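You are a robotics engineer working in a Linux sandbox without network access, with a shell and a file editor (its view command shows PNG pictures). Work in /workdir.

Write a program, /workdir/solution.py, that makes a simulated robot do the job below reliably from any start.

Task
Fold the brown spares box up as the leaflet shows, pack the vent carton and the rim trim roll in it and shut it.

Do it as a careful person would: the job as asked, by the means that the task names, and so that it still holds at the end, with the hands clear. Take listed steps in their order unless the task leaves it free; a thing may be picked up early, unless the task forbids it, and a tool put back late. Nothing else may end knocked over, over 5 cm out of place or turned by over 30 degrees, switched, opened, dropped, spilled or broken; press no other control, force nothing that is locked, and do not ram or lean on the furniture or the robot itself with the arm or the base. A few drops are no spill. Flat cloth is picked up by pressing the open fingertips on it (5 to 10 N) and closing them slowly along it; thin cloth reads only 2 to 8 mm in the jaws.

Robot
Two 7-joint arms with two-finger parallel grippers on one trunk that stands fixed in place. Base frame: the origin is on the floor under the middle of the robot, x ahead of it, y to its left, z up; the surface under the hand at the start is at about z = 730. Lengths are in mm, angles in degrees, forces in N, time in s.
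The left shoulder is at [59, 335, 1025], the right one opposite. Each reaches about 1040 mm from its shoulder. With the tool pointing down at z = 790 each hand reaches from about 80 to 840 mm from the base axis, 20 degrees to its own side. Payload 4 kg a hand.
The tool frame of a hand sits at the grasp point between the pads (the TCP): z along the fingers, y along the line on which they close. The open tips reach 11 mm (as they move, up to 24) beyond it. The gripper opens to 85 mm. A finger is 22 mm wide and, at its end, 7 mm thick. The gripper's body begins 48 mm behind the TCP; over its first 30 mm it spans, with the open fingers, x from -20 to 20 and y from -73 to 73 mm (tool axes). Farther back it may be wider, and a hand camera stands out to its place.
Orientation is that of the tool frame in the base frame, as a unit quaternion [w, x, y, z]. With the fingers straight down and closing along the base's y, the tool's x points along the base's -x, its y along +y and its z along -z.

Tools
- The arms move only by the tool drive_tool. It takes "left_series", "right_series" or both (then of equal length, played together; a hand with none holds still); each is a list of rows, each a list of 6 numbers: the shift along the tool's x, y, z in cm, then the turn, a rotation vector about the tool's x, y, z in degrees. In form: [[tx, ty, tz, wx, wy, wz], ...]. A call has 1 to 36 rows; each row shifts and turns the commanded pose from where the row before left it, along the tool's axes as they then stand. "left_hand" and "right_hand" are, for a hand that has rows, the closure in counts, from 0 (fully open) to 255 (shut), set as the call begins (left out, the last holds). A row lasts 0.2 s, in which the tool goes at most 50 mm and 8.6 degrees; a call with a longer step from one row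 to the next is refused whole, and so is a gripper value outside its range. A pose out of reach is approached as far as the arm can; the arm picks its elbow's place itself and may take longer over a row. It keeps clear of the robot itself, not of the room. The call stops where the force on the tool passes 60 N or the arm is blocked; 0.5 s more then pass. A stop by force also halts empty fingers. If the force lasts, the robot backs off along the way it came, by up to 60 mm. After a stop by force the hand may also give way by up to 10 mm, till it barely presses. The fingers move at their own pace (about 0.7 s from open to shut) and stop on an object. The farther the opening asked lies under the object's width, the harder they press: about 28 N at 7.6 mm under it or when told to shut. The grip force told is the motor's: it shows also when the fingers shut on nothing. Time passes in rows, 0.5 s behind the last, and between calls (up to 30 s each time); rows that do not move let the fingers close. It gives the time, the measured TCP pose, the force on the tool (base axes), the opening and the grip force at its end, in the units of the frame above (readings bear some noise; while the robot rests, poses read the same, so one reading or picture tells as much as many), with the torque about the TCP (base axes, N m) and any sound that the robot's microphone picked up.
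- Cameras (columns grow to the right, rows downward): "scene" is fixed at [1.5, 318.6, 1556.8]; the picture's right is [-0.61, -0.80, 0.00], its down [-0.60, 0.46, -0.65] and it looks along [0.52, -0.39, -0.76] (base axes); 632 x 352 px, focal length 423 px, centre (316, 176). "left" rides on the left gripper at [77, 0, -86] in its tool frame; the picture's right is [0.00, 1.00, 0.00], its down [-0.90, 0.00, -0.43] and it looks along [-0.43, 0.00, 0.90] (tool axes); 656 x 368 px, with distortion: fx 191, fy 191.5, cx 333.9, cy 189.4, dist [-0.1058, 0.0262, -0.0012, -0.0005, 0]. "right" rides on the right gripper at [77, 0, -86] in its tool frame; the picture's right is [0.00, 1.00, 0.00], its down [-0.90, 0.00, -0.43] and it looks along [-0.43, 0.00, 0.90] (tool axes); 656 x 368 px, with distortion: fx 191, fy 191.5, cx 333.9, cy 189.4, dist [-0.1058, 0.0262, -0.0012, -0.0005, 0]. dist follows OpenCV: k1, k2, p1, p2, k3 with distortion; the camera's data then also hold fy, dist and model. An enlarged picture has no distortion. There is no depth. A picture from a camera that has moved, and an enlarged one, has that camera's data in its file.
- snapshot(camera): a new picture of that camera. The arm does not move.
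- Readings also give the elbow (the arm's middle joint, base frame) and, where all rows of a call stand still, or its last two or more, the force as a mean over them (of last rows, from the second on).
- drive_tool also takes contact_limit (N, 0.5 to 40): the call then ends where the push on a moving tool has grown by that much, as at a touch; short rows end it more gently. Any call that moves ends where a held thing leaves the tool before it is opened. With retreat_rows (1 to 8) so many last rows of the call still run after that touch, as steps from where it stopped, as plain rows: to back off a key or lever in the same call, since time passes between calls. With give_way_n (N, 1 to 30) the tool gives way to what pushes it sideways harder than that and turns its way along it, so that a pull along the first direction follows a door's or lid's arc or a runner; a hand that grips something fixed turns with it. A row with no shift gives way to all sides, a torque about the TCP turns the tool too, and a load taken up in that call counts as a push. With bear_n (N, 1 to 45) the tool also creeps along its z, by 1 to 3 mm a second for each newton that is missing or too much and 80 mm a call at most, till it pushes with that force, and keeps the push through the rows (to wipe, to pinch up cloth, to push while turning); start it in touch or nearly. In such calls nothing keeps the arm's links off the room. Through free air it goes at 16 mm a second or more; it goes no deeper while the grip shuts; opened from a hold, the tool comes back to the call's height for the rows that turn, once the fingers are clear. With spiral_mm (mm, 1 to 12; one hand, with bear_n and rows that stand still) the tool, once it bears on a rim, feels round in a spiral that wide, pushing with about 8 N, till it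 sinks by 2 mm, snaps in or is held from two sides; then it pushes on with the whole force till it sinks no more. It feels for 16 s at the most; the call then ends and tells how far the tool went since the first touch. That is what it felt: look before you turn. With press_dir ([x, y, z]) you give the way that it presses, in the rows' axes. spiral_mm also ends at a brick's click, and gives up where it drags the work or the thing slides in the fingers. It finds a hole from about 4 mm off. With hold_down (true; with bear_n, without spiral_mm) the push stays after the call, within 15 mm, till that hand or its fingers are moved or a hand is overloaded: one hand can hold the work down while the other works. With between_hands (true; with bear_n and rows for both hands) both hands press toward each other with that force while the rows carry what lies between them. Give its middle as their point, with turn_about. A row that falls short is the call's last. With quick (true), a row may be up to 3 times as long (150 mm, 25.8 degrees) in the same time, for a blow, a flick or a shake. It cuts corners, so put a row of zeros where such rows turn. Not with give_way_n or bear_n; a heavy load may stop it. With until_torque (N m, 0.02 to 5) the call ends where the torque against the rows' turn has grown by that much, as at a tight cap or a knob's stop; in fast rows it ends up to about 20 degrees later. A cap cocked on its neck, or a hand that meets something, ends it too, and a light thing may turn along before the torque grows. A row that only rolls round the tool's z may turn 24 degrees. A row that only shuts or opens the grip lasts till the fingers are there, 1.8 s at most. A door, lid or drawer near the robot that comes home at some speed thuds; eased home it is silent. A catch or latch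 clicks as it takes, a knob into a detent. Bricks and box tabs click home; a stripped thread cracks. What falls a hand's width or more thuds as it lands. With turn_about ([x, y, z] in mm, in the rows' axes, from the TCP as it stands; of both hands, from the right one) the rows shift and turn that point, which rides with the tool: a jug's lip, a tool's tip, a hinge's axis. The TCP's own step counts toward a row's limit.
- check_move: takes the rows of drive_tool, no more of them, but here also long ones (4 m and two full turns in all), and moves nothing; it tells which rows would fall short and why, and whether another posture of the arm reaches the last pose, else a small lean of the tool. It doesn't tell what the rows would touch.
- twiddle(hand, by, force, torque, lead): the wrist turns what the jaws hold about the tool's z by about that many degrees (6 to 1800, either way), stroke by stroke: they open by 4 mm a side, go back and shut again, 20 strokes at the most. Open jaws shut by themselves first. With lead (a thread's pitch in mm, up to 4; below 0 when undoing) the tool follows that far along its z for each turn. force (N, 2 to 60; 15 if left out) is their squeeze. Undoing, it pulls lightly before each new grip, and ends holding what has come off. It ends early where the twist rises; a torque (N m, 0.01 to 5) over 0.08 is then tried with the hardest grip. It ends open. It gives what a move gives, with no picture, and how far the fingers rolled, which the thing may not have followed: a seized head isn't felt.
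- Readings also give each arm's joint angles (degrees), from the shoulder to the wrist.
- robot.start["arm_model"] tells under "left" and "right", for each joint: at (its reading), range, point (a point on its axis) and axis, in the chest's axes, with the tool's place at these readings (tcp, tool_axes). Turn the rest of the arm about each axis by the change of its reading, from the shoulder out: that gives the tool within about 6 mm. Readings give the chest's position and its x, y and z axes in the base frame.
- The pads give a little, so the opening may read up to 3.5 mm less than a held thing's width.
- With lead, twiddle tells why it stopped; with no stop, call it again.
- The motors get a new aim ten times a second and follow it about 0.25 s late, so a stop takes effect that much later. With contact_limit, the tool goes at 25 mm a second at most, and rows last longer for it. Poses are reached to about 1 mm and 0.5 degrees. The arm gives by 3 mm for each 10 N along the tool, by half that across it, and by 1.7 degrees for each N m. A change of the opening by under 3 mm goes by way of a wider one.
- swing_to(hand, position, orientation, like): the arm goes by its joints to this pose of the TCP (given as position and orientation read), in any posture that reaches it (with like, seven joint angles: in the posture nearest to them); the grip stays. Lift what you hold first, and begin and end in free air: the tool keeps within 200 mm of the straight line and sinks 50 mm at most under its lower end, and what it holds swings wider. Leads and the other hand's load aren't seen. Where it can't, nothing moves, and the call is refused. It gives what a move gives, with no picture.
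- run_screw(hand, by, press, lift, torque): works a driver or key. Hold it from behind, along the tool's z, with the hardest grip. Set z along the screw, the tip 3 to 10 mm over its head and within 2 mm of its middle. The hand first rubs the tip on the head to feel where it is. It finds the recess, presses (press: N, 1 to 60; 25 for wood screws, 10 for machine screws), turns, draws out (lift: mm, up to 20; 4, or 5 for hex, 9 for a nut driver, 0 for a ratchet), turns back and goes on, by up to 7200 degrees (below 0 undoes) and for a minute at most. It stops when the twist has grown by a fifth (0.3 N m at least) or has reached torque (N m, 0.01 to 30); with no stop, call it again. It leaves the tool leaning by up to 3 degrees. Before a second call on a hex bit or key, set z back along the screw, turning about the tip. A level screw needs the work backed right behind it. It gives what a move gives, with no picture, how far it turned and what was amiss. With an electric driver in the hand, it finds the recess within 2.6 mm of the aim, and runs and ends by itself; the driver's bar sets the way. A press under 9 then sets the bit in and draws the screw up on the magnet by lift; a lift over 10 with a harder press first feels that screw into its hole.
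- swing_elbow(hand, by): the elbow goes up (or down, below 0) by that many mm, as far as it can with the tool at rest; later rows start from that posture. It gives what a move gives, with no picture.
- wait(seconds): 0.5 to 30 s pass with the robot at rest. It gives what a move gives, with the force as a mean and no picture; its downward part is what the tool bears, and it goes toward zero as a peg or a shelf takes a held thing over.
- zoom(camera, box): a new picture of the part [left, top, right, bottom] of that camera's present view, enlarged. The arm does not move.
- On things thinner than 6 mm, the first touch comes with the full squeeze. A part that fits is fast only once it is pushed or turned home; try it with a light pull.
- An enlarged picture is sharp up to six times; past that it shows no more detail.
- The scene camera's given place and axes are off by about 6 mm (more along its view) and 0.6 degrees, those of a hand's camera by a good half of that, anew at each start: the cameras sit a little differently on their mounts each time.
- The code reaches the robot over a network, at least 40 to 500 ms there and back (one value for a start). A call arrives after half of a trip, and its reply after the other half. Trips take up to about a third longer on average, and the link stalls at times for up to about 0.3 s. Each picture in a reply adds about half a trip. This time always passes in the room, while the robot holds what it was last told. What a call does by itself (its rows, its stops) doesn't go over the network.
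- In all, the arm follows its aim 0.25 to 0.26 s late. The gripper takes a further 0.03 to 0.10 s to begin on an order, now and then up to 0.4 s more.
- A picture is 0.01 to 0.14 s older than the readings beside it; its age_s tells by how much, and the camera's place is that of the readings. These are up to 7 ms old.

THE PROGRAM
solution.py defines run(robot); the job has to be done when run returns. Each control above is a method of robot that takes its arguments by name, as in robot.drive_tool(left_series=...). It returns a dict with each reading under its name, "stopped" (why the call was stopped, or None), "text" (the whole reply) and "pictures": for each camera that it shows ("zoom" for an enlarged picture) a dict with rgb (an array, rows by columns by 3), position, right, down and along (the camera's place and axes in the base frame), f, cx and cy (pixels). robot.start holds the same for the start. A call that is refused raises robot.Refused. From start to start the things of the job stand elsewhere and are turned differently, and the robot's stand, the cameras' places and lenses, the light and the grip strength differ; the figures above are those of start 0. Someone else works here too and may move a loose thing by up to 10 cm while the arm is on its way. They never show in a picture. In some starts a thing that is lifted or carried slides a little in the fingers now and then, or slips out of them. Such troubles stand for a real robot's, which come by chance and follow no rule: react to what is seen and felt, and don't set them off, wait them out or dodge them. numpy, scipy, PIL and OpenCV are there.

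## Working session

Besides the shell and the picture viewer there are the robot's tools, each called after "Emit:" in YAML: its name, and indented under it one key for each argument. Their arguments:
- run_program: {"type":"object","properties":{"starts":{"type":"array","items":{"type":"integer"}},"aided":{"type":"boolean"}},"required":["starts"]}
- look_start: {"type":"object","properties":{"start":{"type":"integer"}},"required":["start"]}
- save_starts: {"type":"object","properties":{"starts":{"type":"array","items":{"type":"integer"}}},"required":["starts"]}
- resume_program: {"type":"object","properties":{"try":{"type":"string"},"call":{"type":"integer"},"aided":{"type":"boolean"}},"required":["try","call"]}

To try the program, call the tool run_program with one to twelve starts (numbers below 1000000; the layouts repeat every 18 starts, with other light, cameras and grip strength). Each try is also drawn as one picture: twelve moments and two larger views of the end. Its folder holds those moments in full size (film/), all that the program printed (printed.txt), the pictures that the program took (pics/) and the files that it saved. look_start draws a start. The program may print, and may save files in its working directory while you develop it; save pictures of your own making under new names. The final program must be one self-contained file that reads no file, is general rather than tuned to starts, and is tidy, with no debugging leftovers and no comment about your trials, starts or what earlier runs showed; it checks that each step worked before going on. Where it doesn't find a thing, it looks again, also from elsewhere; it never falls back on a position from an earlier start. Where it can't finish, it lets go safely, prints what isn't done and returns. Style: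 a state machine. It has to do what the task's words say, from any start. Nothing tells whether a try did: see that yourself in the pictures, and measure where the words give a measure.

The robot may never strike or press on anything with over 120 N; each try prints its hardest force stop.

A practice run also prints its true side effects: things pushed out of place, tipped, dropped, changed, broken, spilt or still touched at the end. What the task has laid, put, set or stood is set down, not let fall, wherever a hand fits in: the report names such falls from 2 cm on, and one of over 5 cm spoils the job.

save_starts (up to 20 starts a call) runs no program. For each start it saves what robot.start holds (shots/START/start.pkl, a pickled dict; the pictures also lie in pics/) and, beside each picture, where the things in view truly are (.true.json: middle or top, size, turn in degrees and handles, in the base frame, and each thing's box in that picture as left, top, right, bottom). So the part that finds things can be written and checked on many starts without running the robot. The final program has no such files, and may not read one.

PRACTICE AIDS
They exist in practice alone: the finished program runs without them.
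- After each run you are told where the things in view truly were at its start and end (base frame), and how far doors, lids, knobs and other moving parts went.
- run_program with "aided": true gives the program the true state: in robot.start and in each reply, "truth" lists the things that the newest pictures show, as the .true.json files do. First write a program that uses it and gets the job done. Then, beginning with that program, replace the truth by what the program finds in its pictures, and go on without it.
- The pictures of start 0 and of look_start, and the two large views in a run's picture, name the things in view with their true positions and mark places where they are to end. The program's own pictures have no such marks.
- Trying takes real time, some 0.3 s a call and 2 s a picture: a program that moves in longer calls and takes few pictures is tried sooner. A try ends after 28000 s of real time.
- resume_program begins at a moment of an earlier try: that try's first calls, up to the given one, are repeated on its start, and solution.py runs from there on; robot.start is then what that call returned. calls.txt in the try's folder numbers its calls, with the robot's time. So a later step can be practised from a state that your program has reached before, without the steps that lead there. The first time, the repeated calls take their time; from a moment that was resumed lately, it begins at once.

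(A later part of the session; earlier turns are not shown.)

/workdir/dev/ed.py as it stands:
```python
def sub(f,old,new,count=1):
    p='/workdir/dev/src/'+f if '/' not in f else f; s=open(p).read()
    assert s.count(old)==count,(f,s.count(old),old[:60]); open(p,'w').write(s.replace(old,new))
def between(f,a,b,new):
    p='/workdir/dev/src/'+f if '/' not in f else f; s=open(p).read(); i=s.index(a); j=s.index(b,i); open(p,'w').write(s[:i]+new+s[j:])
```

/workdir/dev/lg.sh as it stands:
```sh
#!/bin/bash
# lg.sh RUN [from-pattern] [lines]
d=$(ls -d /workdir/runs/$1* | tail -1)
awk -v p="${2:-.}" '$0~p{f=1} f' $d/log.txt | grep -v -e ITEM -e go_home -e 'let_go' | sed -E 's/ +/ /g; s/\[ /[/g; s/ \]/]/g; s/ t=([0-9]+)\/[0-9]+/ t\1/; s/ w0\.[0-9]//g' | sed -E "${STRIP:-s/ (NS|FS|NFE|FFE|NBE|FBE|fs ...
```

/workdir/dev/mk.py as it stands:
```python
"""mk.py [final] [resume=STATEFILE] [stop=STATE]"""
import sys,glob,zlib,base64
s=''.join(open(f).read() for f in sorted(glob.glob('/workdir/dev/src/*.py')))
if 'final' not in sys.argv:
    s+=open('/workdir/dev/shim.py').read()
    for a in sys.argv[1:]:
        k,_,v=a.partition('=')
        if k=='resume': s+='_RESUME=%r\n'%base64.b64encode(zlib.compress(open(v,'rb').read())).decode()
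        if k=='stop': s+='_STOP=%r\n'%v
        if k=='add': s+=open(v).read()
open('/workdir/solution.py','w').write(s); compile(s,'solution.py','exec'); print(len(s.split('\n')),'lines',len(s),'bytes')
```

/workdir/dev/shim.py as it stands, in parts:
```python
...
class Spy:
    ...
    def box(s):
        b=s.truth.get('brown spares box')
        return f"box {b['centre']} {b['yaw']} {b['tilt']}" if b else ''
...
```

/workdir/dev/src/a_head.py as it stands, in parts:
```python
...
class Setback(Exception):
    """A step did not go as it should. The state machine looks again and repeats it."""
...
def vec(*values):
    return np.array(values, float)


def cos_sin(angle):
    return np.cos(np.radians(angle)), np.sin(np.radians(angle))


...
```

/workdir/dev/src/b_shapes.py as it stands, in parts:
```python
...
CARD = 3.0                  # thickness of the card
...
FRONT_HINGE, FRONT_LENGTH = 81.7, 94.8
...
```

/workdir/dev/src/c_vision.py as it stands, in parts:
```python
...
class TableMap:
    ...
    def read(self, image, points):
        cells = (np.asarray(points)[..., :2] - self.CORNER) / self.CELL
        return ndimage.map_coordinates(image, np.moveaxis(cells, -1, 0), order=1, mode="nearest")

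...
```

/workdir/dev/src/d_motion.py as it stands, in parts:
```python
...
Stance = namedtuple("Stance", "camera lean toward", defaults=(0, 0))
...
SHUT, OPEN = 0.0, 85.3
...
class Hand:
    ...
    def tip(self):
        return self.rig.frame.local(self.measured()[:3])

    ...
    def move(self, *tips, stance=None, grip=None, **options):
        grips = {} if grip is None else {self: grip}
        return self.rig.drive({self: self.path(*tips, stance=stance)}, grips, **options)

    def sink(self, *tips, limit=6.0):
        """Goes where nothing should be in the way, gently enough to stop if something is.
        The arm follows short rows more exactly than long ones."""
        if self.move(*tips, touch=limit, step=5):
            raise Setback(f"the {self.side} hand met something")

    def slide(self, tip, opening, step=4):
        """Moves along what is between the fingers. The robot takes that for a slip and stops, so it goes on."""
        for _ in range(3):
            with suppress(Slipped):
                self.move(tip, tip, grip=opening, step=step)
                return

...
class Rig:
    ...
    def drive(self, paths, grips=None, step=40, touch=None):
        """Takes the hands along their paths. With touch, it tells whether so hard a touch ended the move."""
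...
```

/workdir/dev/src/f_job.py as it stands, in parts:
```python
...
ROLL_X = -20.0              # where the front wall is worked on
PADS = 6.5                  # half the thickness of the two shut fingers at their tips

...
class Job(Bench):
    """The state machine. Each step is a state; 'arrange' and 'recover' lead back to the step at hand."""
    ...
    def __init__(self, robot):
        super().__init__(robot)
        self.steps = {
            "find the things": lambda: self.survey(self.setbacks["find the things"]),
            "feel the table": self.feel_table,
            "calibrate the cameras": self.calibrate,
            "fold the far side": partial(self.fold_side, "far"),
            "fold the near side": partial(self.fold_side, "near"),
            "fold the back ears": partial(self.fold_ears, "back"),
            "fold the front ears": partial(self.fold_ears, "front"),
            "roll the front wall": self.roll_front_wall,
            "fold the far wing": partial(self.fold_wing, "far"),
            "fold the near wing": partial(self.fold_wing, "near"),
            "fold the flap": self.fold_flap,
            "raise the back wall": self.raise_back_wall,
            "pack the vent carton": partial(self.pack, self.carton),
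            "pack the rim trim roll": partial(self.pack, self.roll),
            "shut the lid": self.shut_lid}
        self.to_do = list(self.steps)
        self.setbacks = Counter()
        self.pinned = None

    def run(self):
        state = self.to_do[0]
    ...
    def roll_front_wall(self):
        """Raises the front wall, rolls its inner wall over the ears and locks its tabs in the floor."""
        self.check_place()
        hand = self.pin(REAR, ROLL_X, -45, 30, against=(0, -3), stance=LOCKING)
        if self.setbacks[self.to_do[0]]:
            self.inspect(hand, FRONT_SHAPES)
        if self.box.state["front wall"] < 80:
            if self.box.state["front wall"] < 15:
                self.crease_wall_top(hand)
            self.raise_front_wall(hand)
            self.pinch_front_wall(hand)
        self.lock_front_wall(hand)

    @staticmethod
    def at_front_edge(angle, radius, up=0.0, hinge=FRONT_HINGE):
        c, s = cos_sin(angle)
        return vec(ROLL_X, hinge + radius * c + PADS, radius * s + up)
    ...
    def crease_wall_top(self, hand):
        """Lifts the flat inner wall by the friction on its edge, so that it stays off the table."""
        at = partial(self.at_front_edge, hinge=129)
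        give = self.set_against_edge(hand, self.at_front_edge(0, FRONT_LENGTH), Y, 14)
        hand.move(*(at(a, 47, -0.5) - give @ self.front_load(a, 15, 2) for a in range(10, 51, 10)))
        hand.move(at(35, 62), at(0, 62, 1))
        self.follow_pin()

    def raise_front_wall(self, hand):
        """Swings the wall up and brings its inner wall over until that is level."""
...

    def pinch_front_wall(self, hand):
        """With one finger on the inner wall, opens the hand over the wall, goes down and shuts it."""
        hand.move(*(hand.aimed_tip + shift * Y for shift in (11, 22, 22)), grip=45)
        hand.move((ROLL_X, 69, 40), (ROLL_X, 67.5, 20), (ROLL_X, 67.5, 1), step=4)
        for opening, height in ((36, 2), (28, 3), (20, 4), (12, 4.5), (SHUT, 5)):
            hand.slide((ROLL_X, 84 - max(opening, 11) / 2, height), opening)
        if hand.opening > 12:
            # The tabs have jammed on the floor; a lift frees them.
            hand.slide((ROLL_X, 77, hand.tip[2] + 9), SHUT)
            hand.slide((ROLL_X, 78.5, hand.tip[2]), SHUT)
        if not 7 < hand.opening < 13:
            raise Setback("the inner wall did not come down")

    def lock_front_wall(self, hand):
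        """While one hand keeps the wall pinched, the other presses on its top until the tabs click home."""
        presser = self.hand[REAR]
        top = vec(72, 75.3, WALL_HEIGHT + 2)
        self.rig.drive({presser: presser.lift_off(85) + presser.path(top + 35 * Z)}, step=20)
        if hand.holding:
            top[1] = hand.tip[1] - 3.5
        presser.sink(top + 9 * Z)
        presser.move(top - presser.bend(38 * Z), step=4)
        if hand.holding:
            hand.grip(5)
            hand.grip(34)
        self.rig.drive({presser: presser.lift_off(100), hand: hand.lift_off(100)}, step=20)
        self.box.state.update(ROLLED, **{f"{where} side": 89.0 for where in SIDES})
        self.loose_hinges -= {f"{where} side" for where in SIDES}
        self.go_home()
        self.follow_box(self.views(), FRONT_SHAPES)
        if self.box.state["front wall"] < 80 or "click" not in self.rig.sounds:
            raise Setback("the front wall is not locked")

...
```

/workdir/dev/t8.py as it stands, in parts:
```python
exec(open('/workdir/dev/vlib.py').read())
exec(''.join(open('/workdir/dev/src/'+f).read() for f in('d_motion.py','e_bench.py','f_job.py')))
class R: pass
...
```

```bash
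cd /workdir; for s in 6 1 2; do echo "--- $s"; W=210 STRIP='s/ (FFE|NFE|NBE|FBE|fs|ns|ffe|fbe|nfe|nbe)=-?[0-9]+\??//g' dev/lg.sh 048_start$s 'roll the front wall' 22; done
```

```text
--- 6
== [180] t324 roll the front wall | NS=84 FS=80 NW=1 box [437.0, -138.0, 731.0] 1.0 0 | est (436.9,-137.7,729.6) 0.5
 [185] t327 LOOK q=0.97 est (436.9,-137.7,729.6) 0.4 | box [437.0, -138.0, 731.0] 1.0 0 
 [186] t334 pin l [-18.2 -45.1 72.7] e[1.8 -0.1 -0.3] F[0.1 0.4 0.5] r [19.8 186.7 211.5] e[-0.2 1.7 1.5] F[-0.1 -0.3 -0.8] NS=84 FS=80 NW=1
 [187] t337 hold_down l [-20.1 -42.8 12.1] e[-0.1 2.2 0.1] F[0.6 0.2 -0.5] NS=84 FS=80 NW=1
 [188] t339 hold_down l [-20. -42.6 3.9] e[5.3 5.1 19.2] F[-0.7 -1.5 31.3] NS=84 FS=80 NW=1
 [189] t339 LOOK q=0.91 est (437.2,-138.0,729.6) 0.5 | box [438.0, -138.0, 731.0] 1.0 0 
 [190] t340 set_against_edge r [-18.2 191.5 70.6] e[1.8 1.5 0.6] F[0.5 0.1 -0.2] NS=84 FS=80 NW=1?
 [191] t344 set_against_edge r [-19.8 189.5 6.7] e[0.2 -0.5 0.7] F[0.3 0.2 0.1] NS=84 FS=80 NW=1?
 [192] t346 set_against_edge r [-19.9 182.3 0.2] e[-0.2 8.2 1.8] F[-0.9 10.3 8.] NS=84 FS=80 NW=1?
 [193] t348 crease_wall_top r [-20.6 167.6 32.3] e[0.2 8.9 1.1] F[0.4 12.6 5.] NS=84 FS=80 WT=20 IW=25 NW=1?
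 [194] t348 crease_wall_top r [-22.6 196.9 0.4] e[-2.6 -0.6 -0.6] F[-0.7 0.2 3.8] NS=84 FS=80 WT=5 IW=7 NW=1?
 [195] t350 raise_front_wall r [-21.8 188.2 0.7] e[-1.8 4.2 -0.3] F[-1. 7.2 1.2] NS=84 FS=80 WT=5 IW=7 NW=1?
 [196] t355 raise_front_wall r [-19.9 88.4 72.6] e[0.1 1.2 1.2] F[0.9 1.7 3.4] NS=84 FS=80 FW=60 WT=45 IW=25 NW=1?
 [197] t358 raise_front_wall r [-19.7 50.9 58.7] e[0.3 -2.7 2.7] F[0.2 -0.8 5.6] NS=84 FS=81 FW=89 WT=50 IW=30 NW=1?
 [198] t360 pinch_front_wall r [-20. 73. 57.5] e[-0. -2.5 1.5] F[0.3 -1.5 4.3] w46.4 NS=84 FS=82 FW=90 WT=51 IW=26 NW=1?
 [199] t364 pinch_front_wall r [-18.8 66.1 1.9] e[1.2 -1.4 0.9] F[0.2 -2.6 1.9] w46.4 NS=90 FS=90 FW=88 WT=95 IW=35 NW=1?
 [200] t364 pinch_front_wall r [-18.8 63.8 1.7] e[1.2 -2.2 -0.3] F[1.5 -3.1 -0.7] w41.3 NS=90 FS=90 FW=88 WT=95 IW=37 NW=1?
 [201] t366 pinch_front_wall r [-18.8 65.2 1.6] e[1.2 -4.8 -1.4] F[3.3 -6.8 -1.5] w40.3 NS=90 FS=90 FW=86 WT=86 IW=49 NW=1?
 [202] t368 pinch_front_wall r [-19.1 74.4 3.3] e[0.9 0.4 -0.7] F[-0.2 1.6 -1.4] w22.4 NS=90 FS=89 FW=88 WT=87 IW=76 NW=1?
 [203] t370 pinch_front_wall r [-18.9 77.3 4.4] e[1.1 -0.7 -0.1] F[-1.1 -2.7 -4.8] w16.3 NS=90 FS=89 FW=89 WT=74 IW=97 NW=1?
 [204] t371 pinch_front_wall r [-18.9 80.7 4.8] e[1.1 2.2 -0.2] F[0.4 2.2 -4.2] w9.4 NS=90 FS=88 FW=90 WT=72 IW=108 NW=1?
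 [205] t375 lock_front_wall l [71.6 76.8 83.2] e[-0.4 1.5 -1.8] F[-0.4 -0.8 -0.7] NS=90 FS=88 FW=90 WT=72 IW=108 NW=1?
--- 1
== [145] t275 roll the front wall | NS=83 FS=84 box [487.0, -102.0, 731.0] -180.0 0 | est (487.7,-102.1,729.6) 0.7
 [150] t278 LOOK q=0.96 est (486.0,-102.8,729.6) 0.6 | box [487.0, -102.0, 731.0] -180.0 0 
 [151] t285 pin r [-19.8 -46.4 72.3] e[0.2 -1.4 -0.7] F[-0.2 0.1 -0.7] l [21.1 184. 209.9] e[1.1 -1. -0.1] F[0.2 -0.4 0.5] NS=83 FS=84
 [152] t288 hold_down r [-19.6 -44.5 9.8] e[0.4 0.5 -2.2] F[-0.2 0.4 -1.1] NS=83 FS=84
 [153] t289 hold_down r [-19.6 -44.5 4.] e[4.9 -0.1 15.7] F[-1.7 -4.5 33.6] NS=83 FS=84
 [154] t289 LOOK q=0.92 est (486.4,-102.5,729.6) 0.6 | box [487.0, -102.0, 731.0] -180.0 0 
 [155] t291 set_against_edge l [-20.8 192.1 68.7] e[-0.8 2.1 -1.3] F[-1.1 -0.2 0.5] NS=83 FS=84
 [156] t294 set_against_edge l [-20.3 190.4 6.1] e[-0.3 0.4 0.1] F[-0.6 -0.5 0.3] NS=83 FS=84
 [157] t297 set_against_edge l [-19.1 182.2 0.2] e[1.6 9.4 0.6] F[-0.5 13.8 7.4] NS=83 FS=84
 [158] t298 crease_wall_top l [-19.3 168.5 32.5] e[2.4 10.1 1.2] F[1.8 13.6 5.6] NS=83 FS=84 WT=23 IW=22
 [159] t299 crease_wall_top l [-20. 200.1 0.2] e[-0. 2.6 -0.8] F[0.3 -0.3 2.3] NS=83 FS=84 FW=1 WT=6 IW=5
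 [160] t300 raise_front_wall l [-21.3 188.2 0.4] e[-1.3 4.2 -0.6] F[0.1 5.3 1.7] NS=83 FS=84 WT=6 IW=5
 [161] t306 raise_front_wall l [-20.1 87.2 73.5] e[0. 0.1 2.1] F[1.4 3.1 3.7] NS=83 FS=84 FW=62 WT=46 IW=21
 [162] t309 raise_front_wall l [-20.4 51.4 59.5] e[-0.4 -2.1 3.5] F[-0.2 -0.4 4.9] NS=83 FS=84 FW=90 WT=55 IW=20
 [163] t310 pinch_front_wall l [-20.4 73.3 58.9] e[-0.4 -2.3 2.9] F[-0.1 -1.2 3.9] w46.0 NS=83 FS=84 FW=89 WT=55 IW=19
 [164] t314 pinch_front_wall l [-20.3 62.8 5.1] e[-0.3 -4.7 4.1] F[1. -2.8 5.] w50.5 NS=90 FS=90 FW=91 WT=98 IW=47
 [165] t315 pinch_front_wall l [-20.3 65.3 5.5] e[-0.3 -0.7 3.5] F[0.2 1.7 6.3] w43.2 NS=90 FS=90 FW=90 WT=98 IW=57
 [166] t317 pinch_front_wall l [-20.3 66.9 8.9] e[-0.3 -3.1 5.9] F[0.1 -0.7 7.7] w38.8 NS=90 FS=90 FW=90 WT=98 IW=58
 [167] t319 pinch_front_wall l [-20.3 68.6 12.] e[-0.3 -5.4 8.] F[-1.7 -1.4 11.9] w34.3 NS=90 FS=90 FW=89 WT=98 IW=59
 [168] t320 pinch_front_wall l [-20. 73.2 13.7] e[-0. -4.8 9.2] F[-3.1 0.2 13.8] w22.1 NS=90 FS=90 FW=89 WT=96 IW=63
 [169] t321 pinch_front_wall l [-20. 73.2 13.7] e[0. -5.3 8.7] F[-2.2 -0.7 14.4] w21.4 NS=90 FS=90 FW=89 WT=95 IW=64
 [170] t323 pinch_front_wall l [-20.4 74.8 18.4] e[-0.4 -2.2 -4.3] F[1.5 -3.1 -7.6] w19.0 NS=90 FS=90 FW=88 WT=85 IW=78 BW=2
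--- 2
== [163] t298 roll the front wall | NS=82 FS=83 box [428.0, -190.0, 732.0] -180.0 0 | est (427.3,-190.1,729.7) 0.4
 [168] t301 LOOK q=0.97 est (427.0,-190.6,729.7) 0.4 | box [428.0, -190.0, 732.0] -180.0 0 
 [169] t308 pin r [-18.4 -45.2 72.5] e[1.6 -0.2 -0.5] F[0.7 -0.5 -0.7] l [18.9 186.4 210.1] e[-1.1 1.4 0.1] F[0.2 -0.3 0.1] NS=82 FS=83
 [170] t311 hold_down r [-20.7 -43.7 11.8] e[-0.7 1.3 -0.2] F[0.6 -1. 0.6] NS=82 FS=83
 [171] t312 hold_down r [-19.5 -44.5 3.9] e[3.2 -1.1 13.2] F[-0.8 -4.4 31.8] NS=82 FS=83
 [172] t312 LOOK q=0.90 est (427.1,-190.1,729.7) 0.4 | box [428.0, -190.0, 731.0] -180.0 0 
 [173] t314 set_against_edge l [-20.5 190.6 71.5] e[-0.5 0.6 1.5] F[0.3 1.1 0.1] NS=82 FS=83
 [174] t317 set_against_edge l [-20.5 189.7 6.7] e[-0.5 -0.3 0.7] F[0.9 -0.7 0.2] NS=82 FS=83
 [175] t320 set_against_edge l [-19.7 181.6 0.3] e[0.9 8.6 0.2] F[0.5 10.5 2.8] NS=82 FS=83
 [176] t321 crease_wall_top l [-19.8 168.4 31.9] e[1.8 9.5 0.3] F[0.3 12.4 6.5] NS=82 FS=83 WT=23 IW=21
 [177] t322 crease_wall_top l [-19. 197.5 2.8] e[1. 0. 1.8] F[-0.5 -0.3 0.2] NS=82 FS=83 WT=6 IW=5
 [178] t324 raise_front_wall l [-19.4 187.6 1.7] e[0.6 3.6 0.7] F[-0.2 5.3 1.1] NS=82 FS=83 WT=6 IW=5
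 [179] t329 raise_front_wall l [-19.7 88.6 74.2] e[0.5 1.4 2.7] F[0.7 1.9 3.] NS=82 FS=83 FW=60 WT=47 IW=21
 [180] t332 raise_front_wall l [-19.8 51.9 59.6] e[0.2 -1.7 3.6] F[0.2 -1.4 5.1] NS=82 FS=83 FW=86 WT=59 IW=21
 [181] t334 pinch_front_wall l [-19.9 74. 57.7] e[0.1 -1.5 1.7] F[0.9 -1.1 3.6] w46.6 NS=83 FS=84 FW=89 WT=57 IW=18
 [182] t338 pinch_front_wall l [-19.9 64. 5.9] e[0.1 -3.5 4.9] F[1.7 -1.9 4.7] w51.0 NS=90 FS=90 FW=91 WT=98 IW=48
 [183] t339 pinch_front_wall l [-20.1 65. 6.2] e[-0.1 -1. 4.2] F[-0.9 0.4 5.1] w42.9 NS=90 FS=90 FW=90 WT=98 IW=57
 [184] t340 pinch_front_wall l [-19.9 66.4 9.2] e[0.1 -3.6 6.2] F[-0.1 -1.3 8.3] w39.6 NS=90 FS=90 FW=90 WT=98 IW=58
 [185] t342 pinch_front_wall l [-19.9 71.9 11.9] e[0.1 -2.1 7.9] F[0.6 -1.4 9.1] w23.3 NS=90 FS=90 FW=89 WT=97 IW=60
 [186] t343 pinch_front_wall l [-19.4 72.3 12.] e[0.6 -5.7 7.5] F[0.1 -4.4 8.6] w22.3 NS=90 FS=90 FW=89 WT=96 IW=62
 [187] t344 pinch_front_wall l [-19.5 72.4 12.] e[0.5 -6.1 7.] F[0.8 -4.1 8.9] w22.3 NS=90 FS=90 FW=89 WT=96 IW=63
 [188] t347 pinch_front_wall l [-20.9 75.2 17.2] e[-0.9 -1.8 -3.8] F[2. -4.8 -7.6] w18.8 NS=90 FS=90 FW=88 WT=83 IW=82 BW=2
```

```bash
cd /workdir; cat > /tmp/e1.py <<'EOF'
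exec(open('/workdir/dev/ed.py').read())
between('f_job.py','''        if self.box.state["front wall"] < 80:
            if self.box''','''        self.lock_front_wall(hand)''','''        if self.box.state["front wall"] < 80:
            if self.inner_wall_creased:
                self.straddle_front_wall(hand)
            else:
                if self.box.state["front wall"] < 15:
                    self.crease_wall_top(hand)
                self.raise_front_wall(hand)
                self.crease_inner_wall(hand)
            self.pinch_front_wall(hand)
''')
between('f_job.py','    def pinch_front_wall(self, hand):','    def lock_front_wall','''    def crease_inner_wall(self, hand):
        """With one finger on the inner wall, opens the hand over the wall and goes down to the floor."""
        hand.move(*(hand.aimed_tip + shift * Y for shift in (11, 22, 22)), grip=45)
        hand.move((ROLL_X, 69, 40), (ROLL_X, 67.5, 20), *[(ROLL_X, 67.5, 1)] * 5, step=4)
        self.inner_wall_creased = True

    def straddle_front_wall(self, hand):
        """Comes down over a wall that has sprung back half way, and pushes it upright with the outer finger."""
        bulge = FRONT_HINGE + 45 * cos_sin(self.box.state["front wall"])[0] + CARD
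        hand.move((ROLL_X, bulge + 8 - 31, 90), grip=62)
        hand.sink((ROLL_X, bulge + 8 - 31, 20))
        hand.move((ROLL_X, WALL_FACE - 31, 25), step=4)
        hand.slide((ROLL_X, WALL_FACE - 25, 24), 49)

    def pinch_front_wall(self, hand):
        """Shuts the hand on the wall by stages. The inner pad has to bear on the inner wall's very edge,
        and that edge does not slide on it until it hangs steeply: so the hand goes down along with it."""
        for _ in range(3):
            for opening, height in ((45, 15), (41, 9), (37, 3.5), (29, 3), (20, 4), (12, 4.5), (SHUT, 5)):
                hand.slide((ROLL_X, WALL_FACE - max(opening, 9) / 2, height), opening)
            if 7 < hand.opening < 12:
                return
        raise Setback("the inner wall did not come down")

''')
sub('f_job.py','''PADS = 6.5 ''','''WALL_FACE = 82.0            # where a finger bears on its outer face
PADS = 6.5 ''')
sub('f_job.py','''        self.pinned = None
''','''        self.pinned = None
        self.inner_wall_creased = False
''')
EOF
python3 /tmp/e1.py; python3 dev/mk.py resume=runs/048_start1/state_145.pkl stop="fold the far wing"; sed -n 143,147p runs/048_start1/calls.txt
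```

```text
1593 lines 407967 bytes
143 272.7 s drive_tool
144 272.9 s snapshot
145 274.9 s drive_tool
146 276.5 s drive_tool
147 277.3 s swing_to
```

Emit:
resume_program:
  try: "048_start1"
  call: 145
  aided: true

```text
start 1: the program ran to its end; ended at 550 s after 168 calls; force stops 0; side effects: none; picture: runs/049_start1/film.png
truly, at the start (base frame, mm): brown spares box middle [492.0, -99.0, 731.0], turned -168.0 degrees; vent carton middle [487.0, 254.0, 744.0], turned -104.0 degrees; brown spares box inside top [492.0, -100.0, 733.0], turned -168.0 degrees; rim trim roll middle [557.0, 155.0, 740.0], turned 30.0 degrees; brown spares box back wall middle [514.0, -201.0, 731.0], turned to -0.0 degrees (shut 90.0, open 0.0); brown spares box lid middle [534.0, -298.0, 731.0], turned to 0.0 degrees (shut 90.0, open 0.0); brown spares box left back ear middle [630.0, -175.0, 731.0], turned to 0.0 degrees (shut 90.0, open 0.0); brown spares box right back ear middle [397.0, -225.0, 731.0], turned to 0.0 degrees (shut 90.0, open 0.0); brown spares box left side middle [609.0, -74.0, 731.0], turned to 0.0 degrees (shut 90.0, open 0.0); brown spares box right side middle [376.0, -124.0, 731.0], turned to 0.0 degrees (shut 90.0, open 0.0); brown spares box left lid wing middle [642.0, -278.0, 731.0], turned to 0.0 degrees (shut 90.0, open 0.0); brown spares box right lid wing middle [428.0, -323.0, 731.0], turned to 0.0 degrees (shut 90.0, open 0.0); brown spares box front wall middle [470.0, 3.0, 731.0], turned to -0.0 degrees (shut 90.0, open 0.0); brown spares box lid flap middle [554.0, -390.0, 731.0], turned to 0.0 degrees (shut 90.0, open 0.0); brown spares box wall top middle [465.0, 29.0, 731.0], turned to -0.0 degrees (shut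 90.0, open 0.0); brown spares box left front ear middle [586.0, 30.0, 731.0], turned to -0.0 degrees (shut 90.0, open 0.0)
truly, at the end (base frame, mm): brown spares box middle [487.0, -104.0, 731.0], turned -178.0 degrees; vent carton middle [487.0, 254.0, 744.0], turned -104.0 degrees; brown spares box inside top [487.0, -105.0, 733.0], turned -178.0 degrees; rim trim roll middle [557.0, 155.0, 740.0], turned 30.0 degrees; brown spares box inner wall middle [485.0, -10.0, 789.0], turned to 47.6 degrees (shut 90.0, open 0.0); brown spares box wall top middle [484.0, 6.0, 770.0], turned to 36.8 degrees (shut 90.0, open 0.0); brown spares box right back ear middle [417.0, -185.0, 755.0], turned to 86.9 degrees (shut 90.0, open 0.0); brown spares box front wall middle [485.0, -8.0, 749.0], turned to 51.5 degrees (shut 90.0, open 0.0); brown spares box back wall middle [490.0, -208.0, 732.0], turned to 0.0 degrees (shut 90.0, open 0.0); brown spares box right front ear middle [416.0, -27.0, 756.0], turned to 89.4 degrees (shut 90.0, open 0.0); brown spares box left back ear middle [561.0, -181.0, 754.0], turned to 86.0 degrees (shut 90.0, open 0.0); brown spares box lid middle [493.0, -307.0, 732.0], turned to -0.0 degrees (shut 90.0, open 0.0); brown spares box left front ear middle [554.0, -23.0, 755.0], turned to 89.1 degrees (shut 90.0, open 0.0); brown spares box right lid wing middle [384.0, -313.0, 732.0], turned to 0.1 degrees (shut 90.0, open 0.0); brown spares box right side middle [390.0, -106.0, 754.0], turned to 86.6 degrees (shut 90.0, open 0.0); brown spares box left lid wing middle [602.0, -307.0, 732.0], turned to 0.1 degrees (shut 90.0, open 0.0)
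truly, parts that move: brown spares box back wall turns from 90 (shut) to 0 (open) degrees: -0 at the start, -0 to 0.6 on the way, 0 at the end; brown spares box lid turns from 90 (shut) to 0 (open) degrees: 0 at the start, -0.4 to 0 on the way, -0 at the end; brown spares box left back ear turns from 90 (shut) to 0 (open) degrees: 0 at the start, -37 to 166 on the way, 86 at the end; brown spares box right back ear turns from 90 (shut) to 0 (open) degrees: 0 at the start, -23.8 to 169.2 on the way, 86.9 at the end; brown spares box left side turns from 90 (shut) to 0 (open) degrees: 0 at the start, 0 to 148.7 on the way, 88.8 at the end; brown spares box right side turns from 90 (shut) to 0 (open) degrees: 0 at the start, 0 to 144.5 on the way, 86.6 at the end; brown spares box left lid wing turns from 90 (shut) to 0 (open) degrees: 0 at the start, 0 to 0.2 on the way, 0.1 at the end; brown spares box right lid wing turns from 90 (shut) to 0 (open) degrees: 0 at the start, 0 to 0.2 on the way, 0.1 at the end
roll the front wall: the inner wall did not come down
roll the front wall: the inner wall did not come down
roll the front wall: the inner wall did not come down
roll the front wall: the inner wall did not come down
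Not done: roll the front wall, fold the far wing, fold the near wing, fold the flap, raise the back wall, pack the vent carton, pack the rim trim roll, shut the lid
```

```bash
cd /workdir; dev/lg.sh 049 'raise_front_wall' 50
```

```text
 [18] t302 raise_front_wall l [-20. 188.2 1.5] e[-0. 4.2 0.5] F[-0.1 4.9 1.8] WT=6 IW=6
 [19] t308 raise_front_wall l [-19.8 87.8 74.5] e[0.3 0.7 3.1] F[0.3 2.4 3.4] FW=62 WT=44 IW=22
 [20] t311 raise_front_wall l [-20.3 50.9 59.8] e[-0.3 -2.7 3.8] F[-0. -0.8 6.4] FW=91 WT=52 IW=22
 [21] t313 crease_inner_wall l [-20.4 72.9 59.] e[-0.4 -2.7 3.] F[-0.9 0.2 2.7] w46.1 FW=91 WT=52 IW=20
 [22] t317 crease_inner_wall l [-20.3 66.5 1.5] e[-0.3 -1. 0.5] F[-0.2 -2.4 0.7] w46.1 FW=87 WT=90 IW=41
 [23] t320 pinch_front_wall l [-20.1 59.9 12.9] e[-0.1 0.4 -2.1] F[-0.8 2. -6.5] w49.0 FW=88 WT=71 IW=38 BW=1
 [24] t321 pinch_front_wall l [-19.9 61.3 12.1] e[0.1 -0.2 3.1] F[-1.4 2.8 4.] w48.8 FW=88 WT=66 IW=46
 [25] t322 pinch_front_wall l [-19.9 62.5 10.3] e[0.1 -1. 6.8] F[-2.8 4.9 10.7] w48.0 FW=86 WT=68 IW=47
 [26] t323 pinch_front_wall l [-19.7 64.1 8.4] e[0.3 -3.4 5.4] F[-2.2 -2.8 5.4] w47.8 FW=84 WT=69 IW=50
 [27] t325 pinch_front_wall l [-19.9 65.4 8.2] e[0.1 -6.6 4.2] F[1.1 -8.4 0.1] w46.7 FW=83 WT=65 IW=57
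 [28] t326 pinch_front_wall l [-19.8 67.6 7.9] e[0.2 -8.4 3.4] F[0.6 -11.3 -1.5] w45.5 FW=82 WT=56 IW=69
 [29] t327 pinch_front_wall l [-19.5 68.7 7.8] e[0.5 -8.8 2.8] F[-0.1 -11.4 -0.7] w45.5 FW=82 WT=54 IW=72
 [30] t329 pinch_front_wall l [-18.5 62.3 14.6] e[1.5 2.8 -0.4] F[0.8 4. -2.8] w45.5 FW=89 WT=37 IW=29
 [31] t330 pinch_front_wall l [-18. 64.3 14.9] e[2. 2.8 5.9] F[-3.5 5. 10.3] w45.4 FW=89 WT=36 IW=30
 [32] t331 pinch_front_wall l [-18. 66.6 14.] e[2. 3.1 10.5] F[-3.7 7.5 18.2] w45.4 FW=90 WT=31 IW=36
 [33] t333 pinch_front_wall l [-17.9 68.4 13.4] e[2.1 0.9 10.4] F[-1.2 4.1 13.5] w45.8 FW=88 WT=31 IW=38
 [34] t334 pinch_front_wall l [-18. 73.3 10.8] e[2. 1.3 6.8] F[-0.4 3.6 10.7] w47.4 FW=80 WT=37 IW=42
 [35] t335 pinch_front_wall l [-17.8 78.2 9.9] e[2.2 2.2 5.4] F[-0.4 4.3 10.5] w47.0 FW=74 WT=40 IW=46
 [36] t336 pinch_front_wall l [-17.8 80.6 10.5] e[2.2 3.1 5.5] F[-0.4 5.6 9.3] w45.2 FW=72 WT=40 IW=47
 [37] t338 pinch_front_wall l [-20.1 61.9 14.7] e[-0.1 2.4 -0.3] F[1.8 3. -2.] w46.4 FW=89 WT=39 IW=32
 [38] t339 pinch_front_wall l [-20.2 63.9 15.1] e[-0.2 2.4 6.1] F[0. 7.6 9.4] w45.9 FW=89 WT=38 IW=32
 [39] t341 pinch_front_wall l [-19.6 65.8 13.3] e[0.4 2.3 9.8] F[-5.8 9.3 17.2] w45.9 FW=90 WT=34 IW=38
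 [40] t342 pinch_front_wall l [-19.5 66.8 12.6] e[0.5 -0.7 9.6] F[-2.3 5. 16.5] w46.2 FW=89 WT=34 IW=39
 [41] t343 pinch_front_wall l [-19.7 70.6 11.2] e[0.3 -1.4 7.2] F[-3.2 3.1 9.9] w47.2 FW=83 WT=38 IW=42
 [42] t344 pinch_front_wall l [-19.5 76.2 9.7] e[0.5 0.2 5.2] F[-1.2 3.7 6.2] w47.2 FW=76 WT=42 IW=46
 [43] t345 pinch_front_wall l [-19.6 78.1 9.4] e[0.4 0.6 4.4] F[-0.6 2.9 6.7] w46.7 FW=74 WT=43 IW=48
!! SETBACK [43] t345 Setback the inner wall did not come down
== [43] t345 recover | FW=74 WT=43 IW=48 box [487.0, -101.0, 731.0] -179.0 0 | est (486.0,-103.1,729.6) 0.8 fw=51 wt=55 iw=27
 TEXT stopped in row 1 (left hand): the force on the tool changed by as much as was asked; the commanded pose now lies on the row's line, as far along as the tool got
== [47] t354 roll the front wall | FW=51 WT=45 IW=35 box [487.0, -102.0, 731.0] -179.0 0 | est (486.0,-103.1,729.6) 0.8 fw=51 wt=55 iw=27
 [52] t362 LOOK q=0.83 est (486.4,-101.8,729.6) 0.8 fw=51 wt=55 iw=27 | box [487.0, -102.0, 731.0] -179.0 0 
 [53] t368 pin r [-19.4 -44.6 72.9] e[0.6 0.4 -0.1] F[0.6 -0. -0.7] l [20.2 186. 210.6] e[0.2 1. 0.6] F[0.2 -0.3 -0.1] FW=51 WT=45 IW=35
 [54] t371 hold_down r [-21. -43.7 11.5] e[-1. 1.3 -0.5] F[0.2 0.3 0.4] FW=51 WT=45 IW=35
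 [55] t373 hold_down r [-20.3 -44.2 4.1] e[4.2 0.2 15.8] F[-2.7 -3.7 31.8] FW=51 WT=45 IW=35
 [56] t373 LOOK q=0.90 est (486.8,-101.1,729.6) 0.7 fw=51 wt=55 iw=27 | box [487.0, -102.0, 731.0] -179.0 0 
 [57] t374 inspect l [18.4 185.7 210.3] e[-1. 1.4 0.3] F[-0.6 0.6 -0.2] FW=51 WT=45 IW=35
 [58] t374 LOOK q=0.94 est (486.7,-102.8,729.6) 0.8 fw=49 wt=53 iw=26 | box [487.0, -102.0, 731.0] -179.0 0 FW=51 WT=45 IW=35
 [59] t376 straddle_front_wall l [-23.7 93.5 90.5] e[-3.7 2.2 0.5] F[-0.2 0.3 -0.1] w62.7 FW=51 WT=45 IW=35
 [60] t379 straddle_front_wall l [-20.5 92.5 19.9] e[-0.5 1.2 -0.1] F[0.6 0.7 -0.4] w62.7 FW=51 WT=45 IW=35
 [61] t382 straddle_front_wall l [-19.6 52. 24.4] e[0.4 1. -0.6] F[-0.6 4.1 0.9] w63.6 FW=90 WT=45 IW=35
 [62] t383 straddle_front_wall l [-19.3 58.2 25.9] e[0.7 1.2 1.9] F[-0.4 5.6 3.7] w51.2 FW=91 WT=45 IW=35
 [63] t385 pinch_front_wall l [-19.3 60. 19.8] e[0.7 0.5 4.8] F[-1.4 5.1 8.1] w48.7 FW=90 WT=47 IW=42
 [64] t386 pinch_front_wall l [-19.1 61.1 18.9] e[0.9 -0.4 9.9] F[-2.1 5.2 14.8] w47.9 FW=88 WT=41 IW=51
 [65] t387 pinch_front_wall l [-19. 63.3 10.4] e[1. -0.2 6.9] F[-2. 5.3 12.5] w47.9 FW=86 WT=44 IW=62
 [66] t388 pinch_front_wall l [-18.8 67.8 7.9] e[1.2 0.3 4.9] F[1. 5.5 7.5] w48.4 FW=80 WT=49 IW=66
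 [67] t390 pinch_front_wall l [-19. 69.9 6.9] e[1. -2.1 2.9] F[1.4 0.8 2.5] w48.4 FW=77 WT=50 IW=69
 [68] t391 pinch_front_wall l [-19.1 70.1 6.9] e[0.9 -5.9 2.4] F[1.7 -3.7 0.9] w48.4 FW=77 WT=50 IW=69
 [69] t392 pinch_front_wall l [-19.1 70.5 6.9] e[0.9 -7. 1.9] F[4.5 -5.2 1.2] w47.8 FW=77 WT=50 IW=69
 [70] t394 pinch_front_wall l [-19.3 61. 12.] e[0.7 1.5 -3.] F[1.8 2.9 -0.8] w48.6 FW=88 WT=50 IW=50
 [71] t396 pinch_front_wall l [-19.4 61.7 11.9] e[0.6 0.2 2.9] F[1.6 3. 3.4] w47.8 FW=88 WT=41 IW=60
```

```bash
cd /workdir; cat > dev/x4.py <<'EOF'
Job.TRIES=1
OFF=globals().get('OFF',vec(0,0,0))
def _crease(self,hand):
    P=lambda y,z: vec(ROLL_X,y,z)+OFF
    hand.move(P(57,55))
    hand.move(*[P(66.5,54)]*3,grip=45)
    hand.move(P(66.5,43),step=4)
    hand.move(P(67.5,32),step=4)
    hand.move(P(71.5,24),step=4)
    hand.slide(P(66.5,21),32)
    hand.slide(P(68,17),27)
    hand.slide(P(68,10),27)
    hand.slide(P(68,2),27)
def _pinch(self,hand):
    P=lambda y,z: vec(ROLL_X,y,z)+OFF
    for opening, height in ((20, 4), (12, 4.5), (SHUT, 5)):
        hand.slide(P(83-max(opening,9)/2,height), opening)
    if not 7 < hand.opening < 12: raise Setback("the inner wall did not come down")
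Job.crease_inner_wall=_crease; Job.pinch_front_wall=_pinch
EOF
python3 dev/mk.py resume=runs/048_start1/state_145.pkl stop="fold the far wing" add=dev/x4.py
```

```text
1612 lines 408675 bytes
```

Emit:
resume_program:
  try: "048_start1"
  call: 145
  aided: true

```text
start 1: the program ran to its end; ended at 336 s after 37 calls; force stops 0; side effects: none; picture: runs/050_start1/film.png
truly, at the start (base frame, mm): brown spares box middle [492.0, -99.0, 731.0], turned -168.0 degrees; vent carton middle [487.0, 254.0, 744.0], turned -104.0 degrees; brown spares box inside top [492.0, -100.0, 733.0], turned -168.0 degrees; rim trim roll middle [557.0, 155.0, 740.0], turned 30.0 degrees; brown spares box back wall middle [514.0, -201.0, 731.0], turned to -0.0 degrees (shut 90.0, open 0.0); brown spares box lid middle [534.0, -298.0, 731.0], turned to 0.0 degrees (shut 90.0, open 0.0); brown spares box left back ear middle [630.0, -175.0, 731.0], turned to 0.0 degrees (shut 90.0, open 0.0); brown spares box right back ear middle [397.0, -225.0, 731.0], turned to 0.0 degrees (shut 90.0, open 0.0); brown spares box left side middle [609.0, -74.0, 731.0], turned to 0.0 degrees (shut 90.0, open 0.0); brown spares box right side middle [376.0, -124.0, 731.0], turned to 0.0 degrees (shut 90.0, open 0.0); brown spares box left lid wing middle [642.0, -278.0, 731.0], turned to 0.0 degrees (shut 90.0, open 0.0); brown spares box right lid wing middle [428.0, -323.0, 731.0], turned to 0.0 degrees (shut 90.0, open 0.0); brown spares box front wall middle [470.0, 3.0, 731.0], turned to -0.0 degrees (shut 90.0, open 0.0); brown spares box lid flap middle [554.0, -390.0, 731.0], turned to 0.0 degrees (shut 90.0, open 0.0); brown spares box wall top middle [465.0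, 29.0, 731.0], turned to -0.0 degrees (shut 90.0, open 0.0); brown spares box left front ear middle [586.0, 30.0, 731.0], turned to -0.0 degrees (shut 90.0, open 0.0)
truly, at the end (base frame, mm): brown spares box middle [486.0, -101.0, 731.0], turned -179.0 degrees; vent carton middle [487.0, 254.0, 744.0], turned -104.0 degrees; brown spares box inside top [486.0, -103.0, 733.0], turned -179.0 degrees; rim trim roll middle [557.0, 155.0, 740.0], turned 30.0 degrees; brown spares box wall top middle [485.0, -23.0, 777.0], turned to 79.8 degrees (shut 90.0, open 0.0); brown spares box right back ear middle [416.0, -182.0, 755.0], turned to 87.0 degrees (shut 90.0, open 0.0); brown spares box front wall middle [485.0, -20.0, 754.0], turned to 89.4 degrees (shut 90.0, open 0.0); brown spares box inner wall middle [485.0, -27.0, 756.0], turned to 99.1 degrees (shut 90.0, open 0.0); brown spares box back wall middle [488.0, -206.0, 732.0], turned to 0.0 degrees (shut 90.0, open 0.0); brown spares box right front ear middle [416.0, -24.0, 755.0], turned to 89.6 degrees (shut 90.0, open 0.0); brown spares box left back ear middle [559.0, -180.0, 754.0], turned to 86.1 degrees (shut 90.0, open 0.0); brown spares box lid middle [490.0, -305.0, 731.0], turned to -0.0 degrees (shut 90.0, open 0.0); brown spares box left front ear middle [553.0, -22.0, 754.0], turned to 89.6 degrees (shut 90.0, open 0.0); brown spares box right lid wing middle [381.0, -309.0, 732.0], turned to 0.2 degrees (shut 90.0, open 0.0); brown spares box right side middle [389.0, -103.0, 754.0], turned to 88.6 degrees (shut 90.0, open 0.0); brown spares box left lid wing middle [599.0, -306.0, 732.0], turned to 0.1 degrees (shut 90.0, open 0.0)
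truly, parts that move: brown spares box back wall turns from 90 (shut) to 0 (open) degrees: -0 at the start, -0 to 0.2 on the way, 0 at the end; brown spares box lid turns from 90 (shut) to 0 (open) degrees: 0 at the start, -0.2 to 0 on the way, -0 at the end; brown spares box left back ear turns from 90 (shut) to 0 (open) degrees: 0 at the start, 0 to 86.2 on the way, 86.1 at the end; brown spares box right back ear turns from 90 (shut) to 0 (open) degrees: 0 at the start, 0 to 87.1 on the way, 87 at the end; brown spares box left side turns from 90 (shut) to 0 (open) degrees: 0 at the start, 0 to 90.3 on the way, 89.8 at the end; brown spares box right side turns from 90 (shut) to 0 (open) degrees: 0 at the start, 0 to 90.2 on the way, 88.6 at the end; brown spares box left lid wing turns from 90 (shut) to 0 (open) degrees: 0 at the start, 0 to 0.1 on the way, 0.1 at the end; brown spares box right lid wing turns from 90 (shut) to 0 (open) degrees: 0 at the start, 0 to 0.2 on the way, 0.2 at the end
roll the front wall: the inner wall did not come down
Not done: roll the front wall, fold the far wing, fold the near wing, fold the flap, raise the back wall, pack the vent carton, pack the rim trim roll, shut the lid
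```

```bash
cd /workdir; dev/lg.sh 050 'raise_front_wall' 50
```

```text
 [18] t302 raise_front_wall l [-20.3 188. 1.3] e[-0.3 4. 0.3] F[0.2 4.3 1.1] WT=6 IW=6
 [19] t308 raise_front_wall l [-20.3 87.9 74.2] e[-0.1 0.7 2.8] F[1. 2.5 3.4] FW=62 WT=45 IW=22
 [20] t311 raise_front_wall l [-20.7 51.2 59.2] e[-0.7 -2.4 3.2] F[-0.9 -0.8 4.2] FW=89 WT=55 IW=21
 [21] t312 _crease l [-20.6 54.5 58.6] e[-0.6 -2.5 3.6] F[0.7 -1.4 5.1] FW=84 WT=61 IW=21
 [22] t313 _crease l [-20.7 65.1 55.9] e[-0.7 -1.4 1.9] F[0.6 1.8 2.2] w46.1 FW=91 WT=58 IW=19
 [23] t315 _crease l [-20.5 64.1 46.3] e[-0.5 -2.4 3.3] F[-0.9 -0.4 5.6] w46.2 FW=91 WT=64 IW=26
 [24] t316 _crease l [-20.5 65.6 35.1] e[-0.5 -1.9 3.1] F[-0.5 -0.8 5.6] w46.2 FW=91 WT=76 IW=32
 [25] t317 _crease l [-20.5 69.1 26.7] e[-0.5 -2.4 2.7] F[-0.1 -0.4 4.1] w46.1 FW=91 WT=92 IW=32
 [26] t318 _crease l [-19.8 66.7 24.] e[0.2 0.2 3.] F[-1. 1.7 7.2] w33.0 FW=90 WT=98 IW=33
 [27] t320 _crease l [-19.8 69.8 21.4] e[0.2 1.8 4.4] F[-0.4 3.5 9.8] w27.1 FW=90 WT=98 IW=45
 TEXT stopped in row 3 (left hand): the held thing left the tool; the commanded pose is now the measured one
 [28] t321 _crease l [-19.5 69.8 13.3] e[0. 0. 0.] F[-0.6 -0.2 0.5] w29.6 FW=90 WT=97 IW=50
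 [29] t322 _crease l [-18.2 69.7 12.8] e[1.8 1.7 2.8] F[-1.2 4.1 4.] w28.6 FW=90 WT=98 IW=51
 [30] t323 _crease l [-16.8 69.8 6.6] e[3.2 1.8 4.6] F[-1.1 3.4 8.] w28.6 FW=90 WT=98 IW=55
 [31] t324 _pinch l [-16.7 71.9 6.3] e[3.3 -1.1 2.3] F[-1. 1.6 4.4] w24.5 FW=89 WT=96 IW=63
 [32] t326 _pinch l [-17.9 75.9 6.7] e[2.1 -1.1 2.2] F[-0.9 -2.1 4.6] w19.1 FW=89 WT=81 IW=86
 [33] t327 _pinch l [-17.8 77.5 6.8] e[2.2 -1. 1.8] F[-0.6 -3.4 2.1] w16.5 FW=89 WT=74 IW=96
!! SETBACK [33] t327 Setback the inner wall did not come down
== [33] t327 give up | FW=89 WT=74 IW=96 box [487.0, -101.0, 731.0] -179.0 0 | est (485.9,-102.9,729.6) 0.8 fw=51 wt=55 iw=27
 TEXT stopped in row 1 (left hand): the force on the tool changed by as much as was asked; the commanded pose now lies on the row's line, as far along as the tool got
== END [37] t336 ['roll the front wall', 'fold the far wing', 'fold the near wing', 'fold the flap', 'raise the back wall', 'pack the vent carton', 'pack the rim trim roll', 'shut the lid'] 
```

```bash
cd /workdir; cat > /tmp/e1.py <<'EOF'
exec(open('/workdir/dev/ed.py').read())
sub('f_job.py','''                self.raise_front_wall(hand)
                self.crease_inner_wall(hand)
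''','''                self.raise_front_wall(hand)
''')
between('f_job.py','''
    def crease_inner_wall(self, hand):''','    def lock_front_wall','''        hand.move((ROLL_X, 57, 55))
        hand.move(*[(ROLL_X, 66.5, 54)] * 3, grip=45)

    def straddle_front_wall(self, hand):
        """Brings up a wall that has sprung back half way: one finger outside it, one on its inner wall."""
        def pose(y, z, lean):
            c, s = cos_sin(lean)
            return hand.pose((ROLL_X, y - 21.5 * c - 2.5 * s, z + 21.5 * s - 2.5 * c), Stance(180, lean, 90))

        outside = FRONT_HINGE + 45 * cos_sin(self.box.state["front wall"])[0] + 6
        self.rig.drive({hand: [pose(outside + 25, 80, 30)]}, {hand: 42})
        self.rig.drive({hand: [pose(outside, 40, 30), pose(outside - 4, 28, 30), pose(WALL_FACE + 6, 33, 30),
                               pose(WALL_FACE + 1, 34, 30), pose(WALL_FACE + 1, 38, 15),
                               pose(WALL_FACE + 2, 40, 0)]}, step=4)

    def pinch_front_wall(self, hand):
        """Takes the inner wall down with one fingertip, and then shuts the hand on both walls.
        An open finger curls if it has to slide, so the tip follows the inner wall's arc until that hangs
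        steeply. Only then does it slide down to the floor, where the pad bears on the wall's edge."""
        hand.move(*((ROLL_X, y, z) for y, z in ((66.5, 43), (67.5, 32), (71.5, 24)) if z < hand.tip[2]), step=4)
        self.inner_wall_creased = True
        hand.slide((ROLL_X, 68, 19), 29)
        hand.slide((ROLL_X, 68.5, 6), 29)
        for _ in range(3):
            for opening, height in ((33, -1), (27, 2), (20, 3.5), (12, 4.5), (SHUT, 5), (SHUT, 8), (SHUT, 11)):
                hand.slide((ROLL_X, 83.5 - max(opening, 10) / 2, height), opening)
                if 7 < hand.opening < 12:
                    return
        raise Setback("the inner wall did not come down")

''')
EOF
python3 /tmp/e1.py; cat dev/x2.py; python3 dev/mk.py resume=runs/048_start1/state_145.pkl stop="fold the far wing"
```

```text
Job.TRIES=1
_pin=Job.pin
def _p(self,*a,**k):
    w=_pin(self,*a,**k)
    if self.to_do[0]=='roll the front wall' and not self.setbacks[self.to_do[0]]:
        pose=w.pose; w.pose=lambda tip,stance,frame=None: pose(np.asarray(tip,float)+(OFF if tip[2]>8 or tip[1]<170 else OFF*(1,1,0)),stance,frame)
        ta=type(w).aimed_tip; w.__class__=type('H',(Hand,),dict(aimed_tip=property(lambda s: ta.fget(s)-OFF)))
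    elif 'pose' in w.__dict__: del w.pose; w.__class__=Hand
    return w
Job.pin=_p
1597 lines 408284 bytes
```

Emit:
resume_program:
  try: "048_start1"
  call: 145
  aided: true

```text
start 1: the program ran to its end; ended at 345 s after 41 calls; force stops 0; side effects: none; picture: runs/051_start1/film.png
truly, at the start (base frame, mm): brown spares box middle [492.0, -99.0, 731.0], turned -168.0 degrees; vent carton middle [487.0, 254.0, 744.0], turned -104.0 degrees; brown spares box inside top [492.0, -100.0, 733.0], turned -168.0 degrees; rim trim roll middle [557.0, 155.0, 740.0], turned 30.0 degrees; brown spares box back wall middle [514.0, -201.0, 731.0], turned to -0.0 degrees (shut 90.0, open 0.0); brown spares box lid middle [534.0, -298.0, 731.0], turned to 0.0 degrees (shut 90.0, open 0.0); brown spares box left back ear middle [630.0, -175.0, 731.0], turned to 0.0 degrees (shut 90.0, open 0.0); brown spares box right back ear middle [397.0, -225.0, 731.0], turned to 0.0 degrees (shut 90.0, open 0.0); brown spares box left side middle [609.0, -74.0, 731.0], turned to 0.0 degrees (shut 90.0, open 0.0); brown spares box right side middle [376.0, -124.0, 731.0], turned to 0.0 degrees (shut 90.0, open 0.0); brown spares box left lid wing middle [642.0, -278.0, 731.0], turned to 0.0 degrees (shut 90.0, open 0.0); brown spares box right lid wing middle [428.0, -323.0, 731.0], turned to 0.0 degrees (shut 90.0, open 0.0); brown spares box front wall middle [470.0, 3.0, 731.0], turned to -0.0 degrees (shut 90.0, open 0.0); brown spares box lid flap middle [554.0, -390.0, 731.0], turned to 0.0 degrees (shut 90.0, open 0.0); brown spares box wall top middle [465.0, 29.0, 731.0], turned to -0.0 degrees (shut 90.0, open 0.0); brown spares box left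 front ear middle [586.0, 30.0, 731.0], turned to -0.0 degrees (shut 90.0, open 0.0)
truly, at the end (base frame, mm): brown spares box middle [489.0, -101.0, 732.0], turned -178.0 degrees; vent carton middle [487.0, 254.0, 744.0], turned -104.0 degrees; brown spares box inside top [489.0, -103.0, 733.0], turned -178.0 degrees; rim trim roll middle [557.0, 155.0, 740.0], turned 30.0 degrees; brown spares box wall top middle [486.0, -23.0, 776.0], turned to 92.4 degrees (shut 90.0, open 0.0); brown spares box front wall middle [486.0, -19.0, 754.0], turned to 89.4 degrees (shut 90.0, open 0.0); brown spares box inner wall middle [487.0, -26.0, 754.0], turned to 86.7 degrees (shut 90.0, open 0.0); brown spares box right front ear middle [418.0, -25.0, 754.0], turned to 89.6 degrees (shut 90.0, open 0.0); brown spares box left back ear middle [563.0, -179.0, 754.0], turned to 86.1 degrees (shut 90.0, open 0.0); brown spares box lid middle [495.0, -304.0, 731.0], turned to 0.0 degrees (shut 90.0, open 0.0); brown spares box back wall middle [492.0, -205.0, 732.0], turned to -0.0 degrees (shut 90.0, open 0.0); brown spares box right back ear middle [420.0, -183.0, 754.0], turned to 87.0 degrees (shut 90.0, open 0.0); brown spares box left lid wing middle [605.0, -304.0, 732.0], turned to 0.1 degrees (shut 90.0, open 0.0); brown spares box left side middle [585.0, -98.0, 754.0], turned to 90.0 degrees (shut 90.0, open 0.0); brown spares box lid flap middle [498.0, -399.0, 732.0], turned to 0.2 degrees (shut 90.0, open 0.0); brown spares box right lid wing middle [386.0, -311.0, 732.0], turned to 0.2 degrees (shut 90.0, open 0.0)
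truly, parts that move: brown spares box back wall turns from 90 (shut) to 0 (open) degrees: -0 at the start, -0.9 to 0.3 on the way, -0 at the end; brown spares box lid turns from 90 (shut) to 0 (open) degrees: 0 at the start, -0.4 to 0 on the way, 0 at the end; brown spares box left back ear turns from 90 (shut) to 0 (open) degrees: 0 at the start, 0 to 86.2 on the way, 86.1 at the end; brown spares box right back ear turns from 90 (shut) to 0 (open) degrees: 0 at the start, 0 to 87.1 on the way, 87 at the end; brown spares box left side turns from 90 (shut) to 0 (open) degrees: 0 at the start, 0 to 90.2 on the way, 90 at the end; brown spares box right side turns from 90 (shut) to 0 (open) degrees: 0 at the start, 0 to 90.2 on the way, 89.4 at the end; brown spares box left lid wing turns from 90 (shut) to 0 (open) degrees: 0 at the start, 0 to 0.1 on the way, 0.1 at the end; brown spares box right lid wing turns from 90 (shut) to 0 (open) degrees: 0 at the start, 0 to 0.2 on the way, 0.2 at the end
Not done: fold the far wing, fold the near wing, fold the flap, raise the back wall, pack the vent carton, pack the rim trim roll, shut the lid
```

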